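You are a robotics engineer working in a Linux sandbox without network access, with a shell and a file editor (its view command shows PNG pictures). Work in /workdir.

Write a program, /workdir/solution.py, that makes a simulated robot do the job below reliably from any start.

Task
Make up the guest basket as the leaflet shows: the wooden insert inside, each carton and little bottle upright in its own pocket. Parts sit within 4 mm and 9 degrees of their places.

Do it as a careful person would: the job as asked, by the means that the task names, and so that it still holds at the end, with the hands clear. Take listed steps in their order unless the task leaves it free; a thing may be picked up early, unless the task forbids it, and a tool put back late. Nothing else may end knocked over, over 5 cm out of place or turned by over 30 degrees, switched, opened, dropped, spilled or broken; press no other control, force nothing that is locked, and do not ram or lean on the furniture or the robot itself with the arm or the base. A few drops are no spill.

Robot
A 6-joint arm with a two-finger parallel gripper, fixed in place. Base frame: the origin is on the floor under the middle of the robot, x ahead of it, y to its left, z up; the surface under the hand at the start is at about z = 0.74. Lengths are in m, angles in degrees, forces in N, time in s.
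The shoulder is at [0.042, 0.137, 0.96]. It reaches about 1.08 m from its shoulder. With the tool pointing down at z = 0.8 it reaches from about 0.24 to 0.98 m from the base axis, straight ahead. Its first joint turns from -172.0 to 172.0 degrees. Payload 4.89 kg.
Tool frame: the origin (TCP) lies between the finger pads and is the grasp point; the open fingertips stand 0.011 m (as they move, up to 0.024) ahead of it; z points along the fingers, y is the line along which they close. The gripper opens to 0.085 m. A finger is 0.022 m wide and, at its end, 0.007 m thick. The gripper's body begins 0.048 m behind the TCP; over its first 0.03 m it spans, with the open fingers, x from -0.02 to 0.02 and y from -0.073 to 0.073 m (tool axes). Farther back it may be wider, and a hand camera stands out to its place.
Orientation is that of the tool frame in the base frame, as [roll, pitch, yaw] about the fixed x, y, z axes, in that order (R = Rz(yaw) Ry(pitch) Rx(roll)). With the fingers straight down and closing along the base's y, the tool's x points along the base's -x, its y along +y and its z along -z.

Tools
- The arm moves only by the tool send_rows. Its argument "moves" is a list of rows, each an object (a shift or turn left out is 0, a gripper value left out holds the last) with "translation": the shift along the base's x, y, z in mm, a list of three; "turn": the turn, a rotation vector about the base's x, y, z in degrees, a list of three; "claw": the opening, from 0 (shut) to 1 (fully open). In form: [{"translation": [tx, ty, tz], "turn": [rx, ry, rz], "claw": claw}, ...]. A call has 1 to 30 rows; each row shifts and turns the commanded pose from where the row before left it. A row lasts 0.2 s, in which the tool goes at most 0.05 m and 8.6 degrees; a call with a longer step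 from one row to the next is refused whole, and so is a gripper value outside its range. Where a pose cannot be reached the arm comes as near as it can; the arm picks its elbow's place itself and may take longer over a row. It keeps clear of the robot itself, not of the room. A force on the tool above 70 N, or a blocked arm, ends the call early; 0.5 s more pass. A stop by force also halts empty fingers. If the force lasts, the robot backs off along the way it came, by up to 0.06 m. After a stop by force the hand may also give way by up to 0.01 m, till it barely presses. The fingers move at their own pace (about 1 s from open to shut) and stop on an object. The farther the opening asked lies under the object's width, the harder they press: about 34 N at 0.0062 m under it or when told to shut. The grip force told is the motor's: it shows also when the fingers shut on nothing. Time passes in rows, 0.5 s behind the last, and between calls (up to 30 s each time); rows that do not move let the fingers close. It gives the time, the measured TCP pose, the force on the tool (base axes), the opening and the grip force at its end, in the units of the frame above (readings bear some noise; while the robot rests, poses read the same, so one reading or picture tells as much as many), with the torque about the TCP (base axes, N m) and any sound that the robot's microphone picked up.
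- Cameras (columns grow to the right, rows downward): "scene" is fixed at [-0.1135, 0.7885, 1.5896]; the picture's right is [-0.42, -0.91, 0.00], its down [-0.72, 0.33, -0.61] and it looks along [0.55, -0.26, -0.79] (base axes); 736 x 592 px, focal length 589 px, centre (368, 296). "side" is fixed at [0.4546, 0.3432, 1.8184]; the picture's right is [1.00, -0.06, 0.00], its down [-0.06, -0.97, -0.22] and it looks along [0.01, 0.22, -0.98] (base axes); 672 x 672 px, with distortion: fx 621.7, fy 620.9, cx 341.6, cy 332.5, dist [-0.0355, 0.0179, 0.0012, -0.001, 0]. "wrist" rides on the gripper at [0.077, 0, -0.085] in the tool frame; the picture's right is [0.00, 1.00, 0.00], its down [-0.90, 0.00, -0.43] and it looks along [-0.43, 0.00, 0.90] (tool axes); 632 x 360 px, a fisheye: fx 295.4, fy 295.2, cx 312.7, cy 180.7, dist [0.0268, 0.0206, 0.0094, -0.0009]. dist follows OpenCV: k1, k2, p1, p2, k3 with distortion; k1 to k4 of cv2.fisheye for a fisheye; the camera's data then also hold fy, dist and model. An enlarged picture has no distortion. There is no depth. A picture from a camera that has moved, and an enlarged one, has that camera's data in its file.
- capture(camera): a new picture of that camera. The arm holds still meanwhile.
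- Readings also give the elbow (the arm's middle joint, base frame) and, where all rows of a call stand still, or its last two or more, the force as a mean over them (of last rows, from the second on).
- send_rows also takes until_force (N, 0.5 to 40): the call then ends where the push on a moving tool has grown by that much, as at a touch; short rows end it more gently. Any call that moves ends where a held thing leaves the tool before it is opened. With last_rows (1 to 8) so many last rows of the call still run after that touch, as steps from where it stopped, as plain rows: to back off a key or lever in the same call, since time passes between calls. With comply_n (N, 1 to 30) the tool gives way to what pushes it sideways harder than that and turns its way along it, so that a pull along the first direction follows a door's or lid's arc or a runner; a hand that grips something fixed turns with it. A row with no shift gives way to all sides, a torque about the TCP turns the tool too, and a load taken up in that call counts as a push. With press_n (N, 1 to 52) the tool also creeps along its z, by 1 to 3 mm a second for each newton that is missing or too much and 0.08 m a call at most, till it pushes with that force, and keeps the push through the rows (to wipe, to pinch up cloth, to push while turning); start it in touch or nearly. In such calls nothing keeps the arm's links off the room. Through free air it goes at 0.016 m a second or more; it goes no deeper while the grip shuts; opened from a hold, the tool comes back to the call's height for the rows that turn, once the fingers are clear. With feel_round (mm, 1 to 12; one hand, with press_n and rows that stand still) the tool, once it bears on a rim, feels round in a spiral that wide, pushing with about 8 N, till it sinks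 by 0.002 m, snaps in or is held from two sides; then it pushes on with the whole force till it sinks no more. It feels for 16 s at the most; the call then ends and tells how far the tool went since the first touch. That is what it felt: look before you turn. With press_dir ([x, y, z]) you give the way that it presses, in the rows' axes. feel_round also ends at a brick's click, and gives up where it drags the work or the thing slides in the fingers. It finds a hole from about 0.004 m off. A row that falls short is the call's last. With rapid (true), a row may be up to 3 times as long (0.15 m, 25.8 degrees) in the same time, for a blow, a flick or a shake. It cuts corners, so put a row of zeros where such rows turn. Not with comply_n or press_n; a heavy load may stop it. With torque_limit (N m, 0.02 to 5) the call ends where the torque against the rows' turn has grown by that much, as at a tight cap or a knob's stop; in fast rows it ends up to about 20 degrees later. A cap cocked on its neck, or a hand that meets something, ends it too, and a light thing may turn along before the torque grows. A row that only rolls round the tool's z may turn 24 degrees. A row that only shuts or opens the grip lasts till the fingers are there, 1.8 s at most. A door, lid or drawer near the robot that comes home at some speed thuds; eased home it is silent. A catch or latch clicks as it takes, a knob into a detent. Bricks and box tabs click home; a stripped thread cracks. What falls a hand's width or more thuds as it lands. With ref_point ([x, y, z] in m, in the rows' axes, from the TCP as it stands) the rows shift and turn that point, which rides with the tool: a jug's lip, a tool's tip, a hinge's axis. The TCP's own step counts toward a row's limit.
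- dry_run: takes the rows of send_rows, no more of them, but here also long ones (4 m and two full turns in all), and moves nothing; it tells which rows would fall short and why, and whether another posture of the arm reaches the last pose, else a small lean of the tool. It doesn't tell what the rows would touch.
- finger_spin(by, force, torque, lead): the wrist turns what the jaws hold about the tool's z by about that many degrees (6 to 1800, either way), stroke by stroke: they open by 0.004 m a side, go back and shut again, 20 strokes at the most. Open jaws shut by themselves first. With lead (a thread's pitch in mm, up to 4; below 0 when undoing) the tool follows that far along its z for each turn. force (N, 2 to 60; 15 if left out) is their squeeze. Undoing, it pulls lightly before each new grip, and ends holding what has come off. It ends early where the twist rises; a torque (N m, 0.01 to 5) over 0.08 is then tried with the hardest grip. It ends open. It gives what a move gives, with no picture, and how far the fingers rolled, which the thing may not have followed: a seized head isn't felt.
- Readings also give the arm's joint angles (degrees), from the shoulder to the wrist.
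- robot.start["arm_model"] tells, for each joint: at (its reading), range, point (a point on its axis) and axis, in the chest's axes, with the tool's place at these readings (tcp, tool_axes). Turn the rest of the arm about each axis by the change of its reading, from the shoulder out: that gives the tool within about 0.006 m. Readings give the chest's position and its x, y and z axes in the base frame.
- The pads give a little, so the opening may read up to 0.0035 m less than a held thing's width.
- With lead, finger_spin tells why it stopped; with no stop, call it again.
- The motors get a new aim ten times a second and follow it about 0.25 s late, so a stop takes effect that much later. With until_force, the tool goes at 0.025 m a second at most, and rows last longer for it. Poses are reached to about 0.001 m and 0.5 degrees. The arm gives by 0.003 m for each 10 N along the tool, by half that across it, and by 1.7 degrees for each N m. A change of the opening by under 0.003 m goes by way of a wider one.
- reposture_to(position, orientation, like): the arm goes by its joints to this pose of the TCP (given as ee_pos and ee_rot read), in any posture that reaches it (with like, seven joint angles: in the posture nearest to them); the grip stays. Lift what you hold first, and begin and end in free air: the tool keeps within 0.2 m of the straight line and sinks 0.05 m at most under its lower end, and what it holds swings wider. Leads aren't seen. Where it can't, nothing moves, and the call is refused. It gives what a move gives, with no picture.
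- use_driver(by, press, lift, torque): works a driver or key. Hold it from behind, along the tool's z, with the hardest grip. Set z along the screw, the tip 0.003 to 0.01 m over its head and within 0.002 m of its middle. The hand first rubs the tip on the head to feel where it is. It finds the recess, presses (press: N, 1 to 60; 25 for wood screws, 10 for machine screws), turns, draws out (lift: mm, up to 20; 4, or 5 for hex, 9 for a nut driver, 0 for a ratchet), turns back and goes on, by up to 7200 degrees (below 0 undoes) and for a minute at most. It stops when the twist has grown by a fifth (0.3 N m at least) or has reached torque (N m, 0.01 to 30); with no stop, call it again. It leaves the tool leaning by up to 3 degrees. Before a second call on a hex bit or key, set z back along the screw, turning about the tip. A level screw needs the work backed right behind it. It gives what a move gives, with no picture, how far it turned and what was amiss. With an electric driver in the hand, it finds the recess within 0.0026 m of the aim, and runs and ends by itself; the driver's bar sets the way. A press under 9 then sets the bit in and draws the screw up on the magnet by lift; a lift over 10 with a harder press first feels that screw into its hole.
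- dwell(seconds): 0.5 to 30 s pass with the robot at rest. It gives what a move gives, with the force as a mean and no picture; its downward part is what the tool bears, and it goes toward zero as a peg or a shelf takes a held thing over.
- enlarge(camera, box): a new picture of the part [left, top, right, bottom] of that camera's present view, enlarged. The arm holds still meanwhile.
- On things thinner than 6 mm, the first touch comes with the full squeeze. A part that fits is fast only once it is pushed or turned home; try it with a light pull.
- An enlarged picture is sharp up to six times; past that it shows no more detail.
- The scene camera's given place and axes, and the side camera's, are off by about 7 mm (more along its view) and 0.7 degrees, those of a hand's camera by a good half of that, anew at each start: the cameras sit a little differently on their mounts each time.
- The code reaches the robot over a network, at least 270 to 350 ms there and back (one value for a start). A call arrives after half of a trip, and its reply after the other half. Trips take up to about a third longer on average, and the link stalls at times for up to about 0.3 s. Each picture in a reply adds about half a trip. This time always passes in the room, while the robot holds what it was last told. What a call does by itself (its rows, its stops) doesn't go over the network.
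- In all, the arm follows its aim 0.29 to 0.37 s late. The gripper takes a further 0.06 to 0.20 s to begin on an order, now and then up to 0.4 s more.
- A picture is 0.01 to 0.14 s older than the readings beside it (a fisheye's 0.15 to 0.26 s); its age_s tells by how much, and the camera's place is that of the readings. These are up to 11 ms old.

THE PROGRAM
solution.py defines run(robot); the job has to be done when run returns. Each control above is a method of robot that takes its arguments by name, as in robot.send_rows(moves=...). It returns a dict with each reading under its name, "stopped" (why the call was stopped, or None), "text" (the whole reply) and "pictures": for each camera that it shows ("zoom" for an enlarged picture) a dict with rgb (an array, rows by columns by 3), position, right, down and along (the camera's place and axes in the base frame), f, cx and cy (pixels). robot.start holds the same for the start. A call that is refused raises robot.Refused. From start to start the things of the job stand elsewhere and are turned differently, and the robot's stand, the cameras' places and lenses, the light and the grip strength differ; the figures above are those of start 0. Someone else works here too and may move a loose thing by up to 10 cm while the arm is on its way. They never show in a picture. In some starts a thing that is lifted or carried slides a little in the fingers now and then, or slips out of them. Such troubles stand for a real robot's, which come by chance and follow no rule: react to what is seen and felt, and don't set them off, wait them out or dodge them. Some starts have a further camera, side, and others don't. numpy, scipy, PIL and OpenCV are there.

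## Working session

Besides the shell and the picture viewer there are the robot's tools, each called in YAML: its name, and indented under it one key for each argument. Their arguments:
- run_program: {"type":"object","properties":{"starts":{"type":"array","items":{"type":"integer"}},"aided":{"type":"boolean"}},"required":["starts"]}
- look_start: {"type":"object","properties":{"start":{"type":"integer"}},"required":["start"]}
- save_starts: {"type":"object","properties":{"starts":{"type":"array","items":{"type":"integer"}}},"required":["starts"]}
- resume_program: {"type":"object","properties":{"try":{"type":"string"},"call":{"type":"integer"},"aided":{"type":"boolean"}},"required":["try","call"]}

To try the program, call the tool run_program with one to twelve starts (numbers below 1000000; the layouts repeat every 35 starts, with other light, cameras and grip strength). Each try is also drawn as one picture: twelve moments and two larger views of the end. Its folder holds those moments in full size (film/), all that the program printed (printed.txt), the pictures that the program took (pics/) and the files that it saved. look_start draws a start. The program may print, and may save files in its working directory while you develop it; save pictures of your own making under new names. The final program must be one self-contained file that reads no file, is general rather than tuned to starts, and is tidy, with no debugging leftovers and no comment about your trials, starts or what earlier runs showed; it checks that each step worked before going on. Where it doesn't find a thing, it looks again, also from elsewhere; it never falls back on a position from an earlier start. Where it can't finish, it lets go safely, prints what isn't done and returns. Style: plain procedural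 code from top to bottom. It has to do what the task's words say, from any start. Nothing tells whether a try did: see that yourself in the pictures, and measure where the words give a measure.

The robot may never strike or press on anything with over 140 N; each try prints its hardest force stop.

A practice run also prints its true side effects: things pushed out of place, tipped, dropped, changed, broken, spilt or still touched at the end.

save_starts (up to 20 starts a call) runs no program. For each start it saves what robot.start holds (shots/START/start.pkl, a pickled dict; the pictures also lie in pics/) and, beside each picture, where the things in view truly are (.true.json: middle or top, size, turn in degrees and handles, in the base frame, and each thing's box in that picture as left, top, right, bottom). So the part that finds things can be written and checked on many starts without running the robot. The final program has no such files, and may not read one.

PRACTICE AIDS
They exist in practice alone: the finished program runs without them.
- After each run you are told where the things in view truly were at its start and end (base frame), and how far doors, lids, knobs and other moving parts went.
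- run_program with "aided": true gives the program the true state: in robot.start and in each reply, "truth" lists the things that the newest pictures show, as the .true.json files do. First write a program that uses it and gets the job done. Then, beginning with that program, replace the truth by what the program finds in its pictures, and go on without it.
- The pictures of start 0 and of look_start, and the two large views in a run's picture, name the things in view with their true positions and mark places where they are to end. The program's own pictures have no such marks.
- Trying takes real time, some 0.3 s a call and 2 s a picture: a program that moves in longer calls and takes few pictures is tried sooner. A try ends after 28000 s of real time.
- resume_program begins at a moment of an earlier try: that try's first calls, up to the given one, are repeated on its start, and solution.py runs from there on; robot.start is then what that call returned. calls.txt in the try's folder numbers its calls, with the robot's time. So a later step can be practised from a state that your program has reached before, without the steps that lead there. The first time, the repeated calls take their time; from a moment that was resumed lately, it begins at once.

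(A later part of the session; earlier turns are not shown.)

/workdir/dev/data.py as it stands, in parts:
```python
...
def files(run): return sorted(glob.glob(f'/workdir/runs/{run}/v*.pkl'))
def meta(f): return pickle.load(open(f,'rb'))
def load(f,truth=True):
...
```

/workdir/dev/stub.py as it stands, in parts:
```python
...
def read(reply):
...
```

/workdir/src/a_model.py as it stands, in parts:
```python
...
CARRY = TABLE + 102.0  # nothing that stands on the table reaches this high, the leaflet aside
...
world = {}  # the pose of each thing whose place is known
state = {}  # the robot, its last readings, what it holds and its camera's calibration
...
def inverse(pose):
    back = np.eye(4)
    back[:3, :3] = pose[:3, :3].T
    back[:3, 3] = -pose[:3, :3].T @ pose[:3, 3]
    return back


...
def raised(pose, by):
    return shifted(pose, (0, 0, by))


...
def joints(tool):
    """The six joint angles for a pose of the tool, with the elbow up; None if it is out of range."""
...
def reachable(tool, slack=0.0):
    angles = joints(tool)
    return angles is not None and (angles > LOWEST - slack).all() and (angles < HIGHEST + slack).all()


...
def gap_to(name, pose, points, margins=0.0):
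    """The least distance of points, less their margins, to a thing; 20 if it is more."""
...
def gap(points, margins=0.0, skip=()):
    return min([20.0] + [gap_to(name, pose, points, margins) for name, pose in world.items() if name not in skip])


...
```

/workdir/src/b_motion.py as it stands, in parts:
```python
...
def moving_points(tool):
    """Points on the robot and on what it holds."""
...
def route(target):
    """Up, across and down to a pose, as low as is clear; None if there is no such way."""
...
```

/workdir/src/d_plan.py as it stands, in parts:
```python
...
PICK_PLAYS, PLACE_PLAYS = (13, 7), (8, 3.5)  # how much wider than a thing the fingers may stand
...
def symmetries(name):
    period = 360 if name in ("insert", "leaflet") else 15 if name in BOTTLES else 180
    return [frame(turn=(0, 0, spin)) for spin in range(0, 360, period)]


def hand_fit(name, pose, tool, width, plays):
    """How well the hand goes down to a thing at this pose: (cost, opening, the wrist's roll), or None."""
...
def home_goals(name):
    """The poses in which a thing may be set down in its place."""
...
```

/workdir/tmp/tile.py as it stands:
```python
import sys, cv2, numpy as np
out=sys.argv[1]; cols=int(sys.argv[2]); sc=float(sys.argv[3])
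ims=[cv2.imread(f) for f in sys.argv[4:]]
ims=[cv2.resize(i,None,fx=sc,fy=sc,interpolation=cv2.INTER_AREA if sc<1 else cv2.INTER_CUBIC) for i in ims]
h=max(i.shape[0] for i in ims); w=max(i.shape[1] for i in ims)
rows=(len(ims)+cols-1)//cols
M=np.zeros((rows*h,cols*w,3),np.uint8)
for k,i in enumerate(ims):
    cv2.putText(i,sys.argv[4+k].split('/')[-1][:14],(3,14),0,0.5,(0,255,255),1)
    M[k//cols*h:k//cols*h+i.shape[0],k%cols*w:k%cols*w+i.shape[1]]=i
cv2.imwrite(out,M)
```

```bash
cd /workdir; for s in 5 11 16 17 18; do echo == $s; grep -vE "seen (insert|basket)|^\[.*plan [a-z ]* True" runs/012_start$s/log.txt | cut -c1-170 | tail -n 22; done; ls runs/012_start8/s*.png | wc -l; python3 tmp/tile.py tmp/b.jpg 5 0.42 $(ls runs/012_start8/s0*.png | head -25)
```

```text
== 5
chest position: [0.0002, -0.0001, 0.9601]
chest axes: [[1.0, 0.0, 0.0], [0.0, 1.0, 0.0], [0.0, 0.0, 1.0]]
heard: thud
[527.7] search comb
[528.7] STOP stopped in row 1: the held thing left the tool; the commanded pose is now the measured one [ 0.  -0.5 -0.1]
[528.7] no survey view -30
[548.0] found 11 True
[582.4]   in hand comb [2.8 1.1 0. ] tilt 176 vs 3.32 yaw -58.0 vs -58.37 opening 30.6
[593.7] put comb True 21.89 [0.  0.2 0.8]
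[605.2]   in hand comb [ 0.1  0.5 -0.4] tilt 176 vs 3.36 yaw -58.0 vs -57.98 opening 30.6
[616.4] put comb True 21.91 [ 0.2 -0.3  0.7]
[627.9] !! SLID comb [-1.2  0.5  3.6] tilt 175 vs 3.58 opening 30.6
[627.9]   in hand comb [ 2.4  2.4 -2.5] tilt 175 vs 3.58 yaw -58.0 vs -57.98 opening 30.6
[639.2] put comb True 21.5 [ 0.1 -0.5  1. ]
[650.7]   in hand comb [-0.4 -0.3 -0.2] tilt 175 vs 3.14 yaw -58.0 vs -57.5 opening 30.6
[662.1] put comb True 21.71 [ 0.   0.1 -0.2]
[667.0] !! MOVED comb [-46.  -9. -40.] tilt 83 hand at [ -7.1 -15.2 146.4]
[671.2]   seen comb moved [-56.3 -13.  -52.3] tilt 83 yaw -69.0 z [0.798, 0.852]
[671.2] plan comb False 19.0 135.0 [ -0.  -18.   77.9]
[693.7] plan comb False 19.0 135.0 [ -0.  -18.   77.9]
[715.3] plan comb False 19.0 135.0 [ -0.  -18.   77.9]
[736.4] plan comb False 19.0 135.0 [ -0.  -18.   77.9]
== 11
[516.4]   seen shampoo moved [4. 3. 0.] tilt 0 yaw -125.0 z [0.749, 0.804]
[516.4]   seen bath gel moved [4. 3. 0.] tilt 0 yaw -139.0 z [0.749, 0.804]
[516.4]   seen lotion moved [5. 3. 0.] tilt 0 yaw -35.0 z [0.749, 0.804]
[520.2] !! MOVED basket [4. 4. 0.] tilt 0 hand at [-21.5  -3.1  52.1]
[520.2] !! MOVED insert [5. 4. 0.] tilt 0 hand at [-23.5  -4.1  58.1]
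[520.2] !! MOVED shampoo [4. 4. 0.] tilt 0 hand at [-2.5 44.9 60.1]
[520.2] !! MOVED conditioner [ 19. -16.   0.] tilt 90 hand at [-141.5  -19.1   84.1]
[520.2] !! MOVED bath gel [4. 3. 0.] tilt 0 hand at [-66.5  22.9  60.1]
[520.2] !! MOVED lotion [4. 2. 0.] tilt 0 hand at [-74.5 -17.1  60.1]
[525.5] !! SLID soap [-1.  -0.9  1.5] tilt 34 vs 0.1 opening 17.9
[525.5] put soap True 12.7 [ 0.7 -0.6  0.1]
[533.7]   seen soap moved [  5.5   5.3 -31.9] tilt 28 yaw 40.0 z [0.749, 0.82]
[533.7]   seen shampoo moved [4. 4. 0.] tilt 0 yaw -126.0 z [0.749, 0.804]
[533.7]   seen conditioner moved [ 20. -17.   0.] tilt 90 yaw 137.0 z [0.737, 0.768]
[533.7]   seen bath gel moved [4. 3. 0.] tilt 0 yaw -140.0 z [0.749, 0.804]
[533.7]   seen lotion moved [4. 2. 0.] tilt 0 yaw -36.0 z [0.749, 0.804]
[578.0] put shower cap True -0.1 [0.  0.  1.2]
[626.5] put dental kit True -0.47 [0.3 0.9 1.3]
[683.4] put comb True 20.82 [-0.1 -0.1  0.3]
[711.9] put comb True -0.05 [-0.6 -0.3  1. ]
[716.4] !! MOVED comb [-4. -4. -1.] tilt 0 hand at [ 18.2 -10.2 131.5]
[721.7]   seen comb moved [-5.3 -3.5 -0.8] tilt 0 yaw 39.0 z [0.749, 0.941]
== 16
[ 21.6] found 10 False
[ 82.8] put insert True 0.23 [ 0.  -0.1 -0.6]
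[123.5] put shampoo True -0.1 [ 0.  -0.2  0.8]
[166.8] put conditioner True 0.0 [-0.4 -0.1  0.5]
[205.1] put bath gel False -0.1 [0.2 0.5 2.6]
[242.6] put lotion True 0.2 [-1.1 -0.6  0.1]
[280.4] put soap True 0.08 [-0.1 -0.2 -0.2]
[323.5] put shower cap False -0.3 [0.  0.4 4. ]
[374.3] put dental kit True 0.63 [0.2 0.4 0.5]
[416.9] TEXT opening: 0.0347
grasp_force: 0.0
joint angles: [40.1, 40.7, 0.0, 63.9, 124.9, 106.6, -91.4]
elbow: [0.2669, 0.1861, 1.2815]
joints allow a turn about the tool's z of: [260.0, -80.0]
chest position: [-0.0001, -0.0002, 0.9601]
chest axes: [[1.0, 0.0, 0.0], [0.0, 1.0, 0.0], [0.0, 0.0, 1.0]]
heard: thud
[424.6]   seen comb moved [ 125.4  -26.5 -215.9] tilt 90 yaw 33.0 z [0.74, 0.756]
== 17
[550.2] plan comb False 17.54 75.0 [ -0.  -24.6 176.3]
[553.2]   seen shower cap moved [ 2. -6.  1.] tilt 8 yaw -45.0 z [0.75, 0.829]
[563.6] !! MOVED comb [2. 3. 5.] tilt 77 hand at [76.5 22.6 24.7]
[570.6] !! MOVED comb [-5. -1. -6.] tilt 100 hand at [74.2 18.7 19.2]
[572.5] !! MOVED shower cap [-1.  2. -3.] tilt 0 hand at [41.2 31.7 61.1]
[572.5] !! MOVED comb [-5.  7.  1.] tilt 96 hand at [79.2 19.7 25.1]
[574.2] !! MOVED comb [ 4. -6. -1.] tilt 99 hand at [83.7 13.3 84.9]
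[574.2] plan comb False 15.38 75.0 [ -0.  -21.4 175.4]
[576.9]   seen shower cap moved [-1.  3. -1.] tilt 0 yaw -47.0 z [0.749, 0.821]
[576.9]   seen comb moved [-3.  3. -1.] tilt 99 yaw -68.0 z [0.792, 0.857]
[583.2] !! MOVED comb [7. 6. 8.] tilt 69 hand at [73.3 30.  20.6]
[590.2] !! MOVED comb [-1.  5.  0.] tilt 67 hand at [65.1 23.2 13.7]
[592.3] !! MOVED comb [ 4. -3. -1.] tilt 70 hand at [66.1 18.2 13.8]
[594.0] !! MOVED comb [-5. -4. -5.] tilt 95 hand at [61.9 20.2 75. ]
[594.0] plan comb False 15.33 75.0 [ -0.  -21.4 175.4]
[596.7]   seen comb moved [6. 5. 2.] tilt 95 yaw -68.0 z [0.801, 0.85]
[596.7] plan comb False 14.7 75.0 [ -0.  -21.4 175.4]
[609.8] !! MOVED comb [4. 3. 3.] tilt 75 hand at [73.6 28.9 21.1]
[616.6] !! MOVED comb [-6. -2. -3.] tilt 96 hand at [70.2 26.8 19. ]
[618.2] !! MOVED dental kit [-4.  4.  1.] tilt 5 hand at [ 62.2 -26.2   3. ]
[619.9] !! MOVED dental kit [ 6. -5. -1.] tilt 0 hand at [ 65.9 -30.4  61.2]
[619.9] !! MOVED comb [ 2. -2.  0.] tilt 95 hand at [75.9 27.6 81.2]
== 18
[ 22.2] found 10 False
[ 84.0] put insert True 0.1 [-0.4  0.6  0.4]
[122.2] put shampoo False 0.0 [ 0.2 -0.8  3.8]
[164.2] put conditioner False 0.09 [ 0.4 -1.4  3.3]
[206.7] put bath gel True 18.7 [ 0.4 -0.7  0. ]
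[223.5] put bath gel True -0.2 [ 0.4 -0.2  0.1]
[267.9] put lotion True -0.1 [-1.1  0.1  2. ]
[310.1] put soap True 0.32 [-0.7 -0.6  0.8]
[357.2] put shower cap True 0.0 [-0.1  0.2  0. ]
[405.9] put dental kit True 19.48 [-0.6 -1.1 -0.6]
[431.4] put dental kit True -0.45 [-0.1  0.   1.2]
[439.8] plan comb False 16.2 90.0 [ -0.  -17.6 169.7]
[478.6] put comb True 0.6 [-0.4  0.   0.3]
[521.7] TEXT 3, -0.01]
opening: 0.0385
grasp_force: 0.2
joint angles: [44.3, 56.8, 0.0, 26.3, 70.0, 67.2, 7.8]
elbow: [0.3097, 0.2532, 1.1899]
joints allow a turn about the tool's z of: [160.0, -180.0]
chest position: [0.0001, 0.0, 0.96]
chest axes: [[1.0, 0.0, 0.0], [0.0, 1.0, 0.0], [0.0, 0.0, 1.0]]
heard: thud
29
```

View /workdir/tmp/b.jpg

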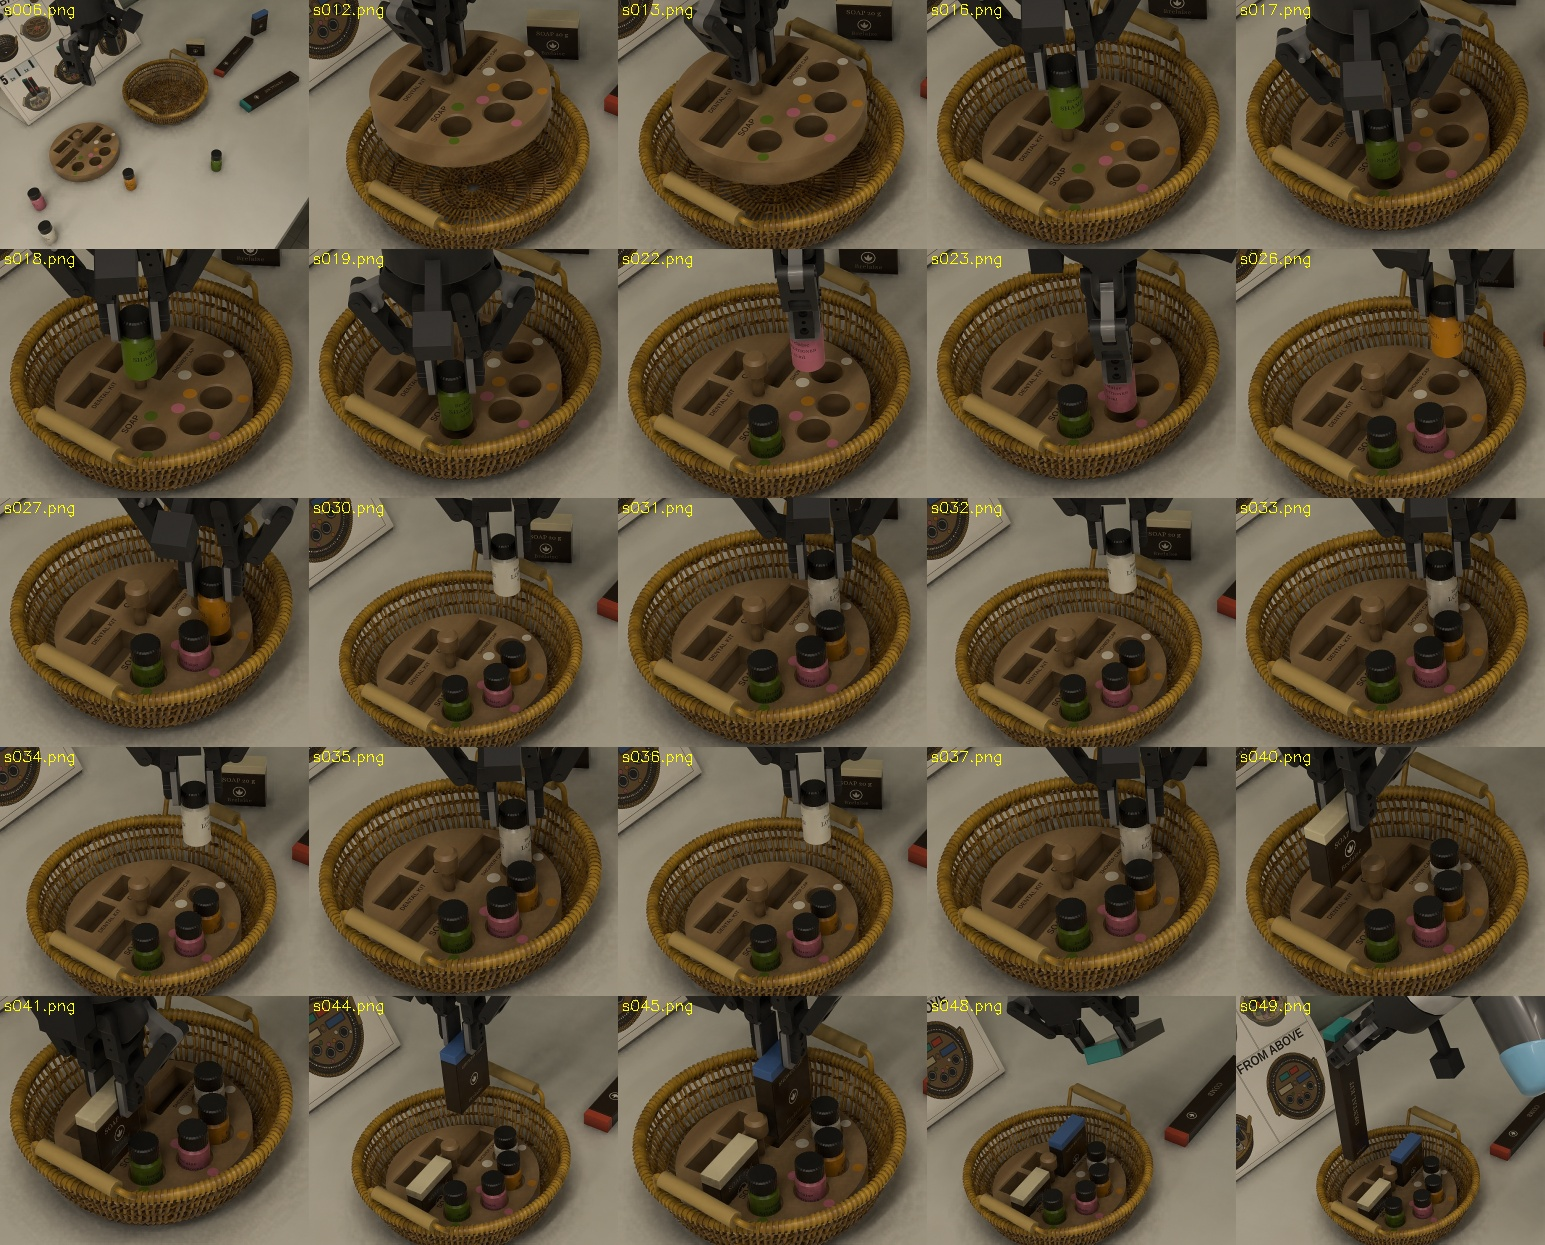

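```bash
cd /workdir; F='^(\[|heard)'; echo == 8; grep -E "$F" runs/012_start8/log.txt | grep -E "put|SLID|MOVED|hand|STOP" | cut -c1-160; for s in 16 17 18; do echo == $s; grep -E "$F" runs/012_start$s/log.txt | awk -F'[][]' '$2>370 && $2<530' | grep -v "seen insert"| cut -c1-160; done; echo == 11;  grep -E "$F" runs/012_start11/log.txt | grep -E "put|SLID|STOP|plan|hand|MOVED cond" | cut -c1-160 | head -40
```

```text
== 8
[ 90.3] put insert True -0.22 [0.2 0.3 0.4]
[130.4] put shampoo True 18.7 [ 0.3 -0.5  0.5]
[147.7] put shampoo True 0.2 [-0.3  0.1  0. ]
[194.1] put conditioner True 0.2 [-0.7  0.1  0.9]
[234.8] put bath gel True -0.1 [ 0.6 -0.9  0.7]
[268.2]   in hand lotion [  8.2  -0.8 -11.2] tilt 5 vs 0.58 yaw -16.0 vs -20.1 opening 23.2
[280.8] put lotion True 18.26 [-0.6  0.  -0.1]
[284.5]   in hand lotion [ 0.7 -0.3 -0.3] tilt 6 vs 0.1 yaw -16.0 vs -20.1 opening 23.2
[288.0] !! SLID lotion [0.4 0.6 2.8] tilt 5 vs 0.1 opening 23.2
[297.9] put lotion True 3.86 [0.2 0.6 0.3]
[301.8]   in hand lotion [ 1.2  0.2 -2.9] tilt 5 vs 0.32 yaw -16.0 vs -20.1 opening 23.2
[314.2] put lotion True 18.61 [ 0.  -0.2  0.6]
[318.0]   in hand lotion [-0.8  0.5 -0.8] tilt 5 vs 0.22 yaw -16.0 vs -19.6 opening 23.2
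[331.5] put lotion True 0.37 [-0.4  0.  -0.2]
[366.1]   in hand soap [-0.7 -1.8 -0.3] tilt 0 vs 0.22 yaw -36.0 vs -36.1 opening 17.8
[379.7] put soap False -0.02 [-1.3 -0.9  4.4]
[427.7] put shower cap True 0.0 [0.7 0.3 0.4]
[483.7] put dental kit False 0.03 [-0.2  0.8  2.8]
[524.3] !! SLID comb [ 4.5 -0.2  2.3] tilt 3 vs 3.29 opening 30.8
[524.3]   in hand comb [ 0.3  0.  -4.6] tilt 3 vs 3.29 yaw -36.0 vs -36.05 opening 30.8
[537.7] put comb False -0.34 [0.2 0.1 2.6]
[543.0] !! MOVED comb [-3.  1.  0.] tilt 0 hand at [ -7.  -19.7 160.7]
== 16
[374.3] put dental kit True 0.63 [0.2 0.4 0.5]
[382.4] plan comb True 12.11 60.0 [ -0.  -22.  168.4]
[416.9] TEXT opening: 0.0347
[424.6]   seen comb moved [ 125.4  -26.5 -215.9] tilt 90 yaw 33.0 z [0.74, 0.756]
== 17
[370.7] plan comb False 15.86 90.0 [ -0.  -17.6 169.7]
[406.1] put comb True -0.2 [-0.8  0.6  0.6]
[411.7] plan comb True 8.54 45.0 [ -0.  -18.  187.7]
[437.9] !! SLID comb [-1.7  0.   3.6] tilt 4 vs 3.38 opening 30.9
[437.9]   in hand comb [ 2.6  2.8 -0.6] tilt 4 vs 3.38 yaw -45.0 vs -45.17 opening 30.9
[449.2] put comb True 21.79 [0.9 0.2 0.8]
[462.4] !! SLID comb [-4.1  0.1  3.6] tilt 7 vs 3.5 opening 30.9
[462.4]   in hand comb [4.3 4.1 0. ] tilt 7 vs 3.5 yaw -45.0 vs -45.12 opening 30.9
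[469.9] put comb True 21.56 [-0.2 -0.7  1.2]
[477.1] !! SLID comb [-1.9 -0.5  4.6] tilt 56 vs 63.8 opening 30.9
[483.2]   in hand comb [ 3.5  3.4 -2.2] tilt 9 vs 3.59 yaw -45.0 vs -45.06 opening 30.9
[494.6] put comb True 21.13 [-0.3  0.3  1.7]
[504.9] !! SLID comb [4.5 0.4 2.9] tilt 8 vs 3.31 opening 30.9
[504.9]   in hand comb [-2.2 -0.7 -4.7] tilt 8 vs 3.31 yaw -45.0 vs -44.84 opening 30.9
[516.0] put comb True 21.69 [ 0.1 -0.1  1.4]
[521.4] !! MOVED comb [-46. -27. -41.] tilt 102 hand at [-14.6 -24.3 149.1]
[526.1]   seen comb moved [-48.1 -28.  -50.6] tilt 102 yaw -51.0 z [0.795, 0.859]
[526.1] plan comb False 17.54 75.0 [ -0.  -24.6 176.3]
== 18
[405.9] put dental kit True 19.48 [-0.6 -1.1 -0.6]
[431.4] put dental kit True -0.45 [-0.1  0.   1.2]
[439.8] plan comb False 16.2 90.0 [ -0.  -17.6 169.7]
[478.6] put comb True 0.6 [-0.4  0.   0.3]
[484.1] plan comb True 8.63 45.0 [ -0.  -18.  187.7]
[521.7] TEXT 3, -0.01]
== 11
[ 51.4] plan insert True 2.66 0.0 [-0.  12.  70.4]
[ 77.2] STOP stopped in row 11: the held thing left the tool; the commanded pose is now the measured one [-0.2 -1.3  0.8]
[101.5] plan insert True 2.63 0.0 [-0.  12.  70.4]
[141.1] put insert True 0.09 [-0.7  0.5  1.7]
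[146.7] plan shampoo True 0.04 0.0 [ 0.  -0.  61.2]
[182.7] put shampoo True 0.1 [ 0.6 -0.5  0.1]
[188.6] plan conditioner True 0.11 0.0 [ 0.   0.  61.2]
[210.1] STOP stopped in row 13: the held thing left the tool; the commanded pose is now the measured one [0.2 0.  1.6]
[233.4] plan bath gel True 0.11 0.0 [ 0.  -0.  61.2]
[282.4] put bath gel True -0.1 [0.4 0.  1.4]
[288.0] plan lotion True 0.2 0.0 [-0.  -0.  61.2]
[327.8] put lotion True 18.51 [ 0.3 -0.1  0.6]
[343.3] put lotion True 0.2 [-0.1  0.2  0.6]
[349.5] plan soap True 3.75 0.0 [14.   0.  57.2]
[374.2]   in hand soap [ 2.5  2.2 -9.6] tilt 15 vs 0.14 yaw 45.0 vs 44.8 opening 17.8
[377.9] !! MOVED insert [2. 2. 0.] tilt 0 hand at [-28.2 -10.6  66.6]
[387.6] put soap True 14.1 [0.1 0.5 0.5]
[391.7]   in hand soap [-0.8  0.  -0.1] tilt 15 vs 0.14 yaw 45.0 vs 44.9 opening 17.8
[395.4] !! MOVED basket [2. 2. 0.] tilt 0 hand at [-28.2 -10.6  59.8]
[395.4] !! MOVED insert [2. 2. 0.] tilt 0 hand at [-30.2 -11.6  65.8]
[400.6] put soap True 14.08 [0.4 0.9 1.3]
[404.8]   in hand soap [-0.7  0.6  0.1] tilt 15 vs 0.14 yaw 44.0 vs 43.9 opening 17.8
[408.4] !! MOVED conditioner [ 6. -6.  0.] tilt 90 hand at [-141.1  -57.9   93.5]
[417.9] put soap True 14.84 [-0.2 -0.1  0.8]
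[422.1]   in hand soap [-0.9 -0.2 -0.4] tilt 15 vs 0.1 yaw 43.0 vs 43.1 opening 17.8
[425.8] !! MOVED insert [2. 2. 0.] tilt 0 hand at [-30.1 -11.5  67.2]
[435.6] put soap True 14.1 [-0.1 -0.7 -0.5]
[443.0] plan soap True 7.28 15.0 [20.8  0.  67.1]
[468.9]   in hand soap [-0.5  0.2  8.7] tilt 25 vs 0.0 yaw 42.0 vs 42.0 opening 17.9
[472.9] !! MOVED basket [5. 4. 0.] tilt 0 hand at [-21.1  -4.8  52.3]
[472.9] !! MOVED insert [5. 5. 0.] tilt 0 hand at [-23.1  -5.8  58.3]
[472.9] !! MOVED shampoo [5. 5. 0.] tilt 0 hand at [-3.1 44.2 60.3]
[472.9] !! MOVED conditioner [ 17. -12.   0.] tilt 90 hand at [-136.1  -44.8   84.3]
[472.9] !! MOVED bath gel [5. 4. 0.] tilt 0 hand at [-67.1  20.2  60.3]
[472.9] !! MOVED lotion [5. 4. 0.] tilt 0 hand at [-73.1 -19.8  60.3]
[482.7] put soap True 10.5 [-1.2  0.4 -0.2]
[486.8]   in hand soap [1.  0.7 0.1] tilt 31 vs 0.0 yaw 42.0 vs 42.0 opening 17.9
[490.6] !! MOVED basket [4. 4. 0.] tilt 0 hand at [-22.   -3.   51.6]
[490.6] !! MOVED insert [4. 3. 0.] tilt 0 hand at [-24.   -5.   57.6]
[490.6] !! MOVED shampoo [3. 4. 0.] tilt 0 hand at [-4.  45.  59.6]
```

```bash
cd /workdir; export OMP_NUM_THREADS=1 OPENBLAS_NUM_THREADS=1
cat > tmp/route1.py <<'E'
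exec(open('dev/data.py').read())
for run in ('012_start16','012_start18'):
    F=files(run)
    for f in F[-9:]:
        d=meta(f); print(f[-8:],d['tag'],d['held'],d['clock'],joints(d['tool']),'leaflet' in d['world'])
    f=[f for f in F if meta(f)['held']=='comb'][-1]; v=load(f); d=v['d']
    world.clear(); world.update(d['world'])
    for c,goal in home_goals('comb'):
      for spin in symmetries('comb'):
        t=goal@spin@inverse(state['grip']); h=raised(t,CARRY-goal[2,3])
        print(c,'fit',hand_fit('comb',goal,t,30.7,PLACE_PLAYS),joints(h),reachable(h),route(h) is not None, joints(h) is not None and gap(*moving_points(h)), {n:round(gap_to(n,p,*moving_points(h)),1) for n,p in world.items() if joints(h) is not None and gap_to(n,p,*moving_points(h))<20})
E
timeout 500 python3 -u tmp/route1.py
```

```text
v043.pkl snap None 382.4 [ 35.03  37.01  39.11  75.01  93.33 -74.93] True
v044.pkl snap None 386.0 [ 33.7   44.76  69.28 118.09 119.55 -98.68] True
v045.pkl snap comb 407.0 [ 40.22  40.95  63.44 124.63 106.59 -91.3 ] True
v046.pkl snap comb 409.5 [ 40.15  40.79  63.75 124.79 106.56 -91.37] True
v047.pkl snap comb 412.0 [ 40.17  40.73  63.52 124.35 106.   -91.71] True
v048.pkl snap comb 414.5 [ 40.09  40.66  63.95 124.88 106.54 -91.43] True
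v049.pkl snap None 424.6 [ 27.88  20.89  53.87  85.02  87.78 -11.53] True
v050.pkl snap None 431.0 [37.61 36.32 43.16 76.13 88.95 22.27] True
v051.pkl snap None 435.4 [ 31.5   42.68  34.52  82.29  73.23 107.15] True
0 fit None [  24.4    52.51   43.28   67.31   34.67 -123.59] True True 9.496364178089173 {'dental kit': 9.5}
0 fit None [ 56.4   66.94  16.76  61.32 147.27 115.9 ] True False 9.496364178089287 {'dental kit': 9.5}
1.5 fit (np.float64(4.323708035260191), 34.2, np.float64(-122.0705236229929)) [  24.77   56.47   35.42   61.33   35.45 -122.07] True False 8.914509626965035 {'dental kit': 8.9}
1.5 fit None None False False False {}
v049.pkl snap None 445.0 [  35.59   45.94   61.51  107.56   90.49 -102.51] True
v050.pkl snap comb 466.3 [ 21.97  47.38  64.53 111.73  89.74  74.37] True
v051.pkl snap comb 475.3 [ 22.    52.73  67.63 120.18  89.74  74.3 ] True
v052.pkl snap None 484.1 [ 21.84  46.68  64.69 111.41  89.37  74.64] True
v053.pkl snap None 487.5 [ 9.38 54.88 49.3  79.22 51.01 53.3 ] True
v054.pkl snap comb 511.0 [44.24 56.27 27.14 69.95 67.35  7.12] True
v055.pkl snap comb 513.6 [44.5  56.   27.7  71.05 67.52  8.03] True
v056.pkl snap comb 516.5 [44.53 57.19 25.31 68.98 67.61  7.61] True
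v057.pkl snap comb 519.1 [44.32 56.73 26.36 70.02 67.21  7.84] True
0 fit None [ 47.38  36.46  79.65 161.3   91.06   1.4 ] True False 8.945418656972796 {'dental kit': 8.9}
0 fit None None False False False {}
1.5 fit None [ 45.57  35.97  80.6  161.8   87.31   2.61] True False 8.363877034448187 {'dental kit': 8.4}
1.5 fit None None False False False {}
```

```bash
cd /workdir; python3 - <<'E'
import pickle,numpy as np,cv2
np.set_printoptions(precision=4,suppress=True)
s=pickle.load(open('shots/8/start.pkl','rb'))['pictures']['scene']; print({k:s[k] for k in s if k!='rgb'})
for n in (6,16,49):
    d=pickle.load(open('runs/012_start8/s%03d.pkl'%n,'rb')); print({k:d[k] for k in ('position','right','down','along','f','cx','cy','half','age_s')},cv2.imread('runs/012_start8/s%03d.png'%n).shape)
E
grep -c "no survey" runs/012*/log.txt; python3 tmp/tile.py tmp/b.jpg 6 0.4 runs/012_start{14,16,17,18}/v00[0-5].png
```

```text
{'position': array([-0.2538,  0.4689,  1.5173]), 'right': array([-0.129 , -0.9916,  0.    ]), 'down': array([-0.6878,  0.0895, -0.7203]), 'along': array([ 0.7143, -0.0929, -0.6936]), 'f': 668.5, 'cx': 368.0, 'cy': 296.0, 'age_s': 0.116}
{'position': array([-0.2538,  0.4689,  1.5173]), 'right': array([-0.129 , -0.9916,  0.    ]), 'down': array([-0.6878,  0.0895, -0.7203]), 'along': array([ 0.7143, -0.0929, -0.6936]), 'f': 974.8, 'cx': 494.9, 'cy': 224.6, 'half': 203, 'age_s': 0.112} (592, 736, 3)
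{'position': array([-0.2538,  0.4689,  1.5173]), 'right': array([-0.129 , -0.9916,  0.    ]), 'down': array([-0.6878,  0.0895, -0.7203]), 'along': array([ 0.7143, -0.0929, -0.6936]), 'f': 3191.7, 'cx': 692.6, 'cy': 343.7, 'half': 62, 'age_s': 0.103} (592, 736, 3)
{'position': array([-0.2538,  0.4689,  1.5173]), 'right': array([-0.129 , -0.9916,  0.    ]), 'down': array([-0.6878,  0.0895, -0.7203]), 'along': array([ 0.7143, -0.0929, -0.6936]), 'f': 1849.4, 'cx': 578.2, 'cy': 467.5, 'half': 107, 'age_s': 0.119} (592, 736, 3)
runs/012_start11/log.txt:0
runs/012_start14/log.txt:0
runs/012_start15/log.txt:0
runs/012_start16/log.txt:0
runs/012_start17/log.txt:0
runs/012_start18/log.txt:0
runs/012_start5/log.txt:1
runs/012_start8/log.txt:0
```

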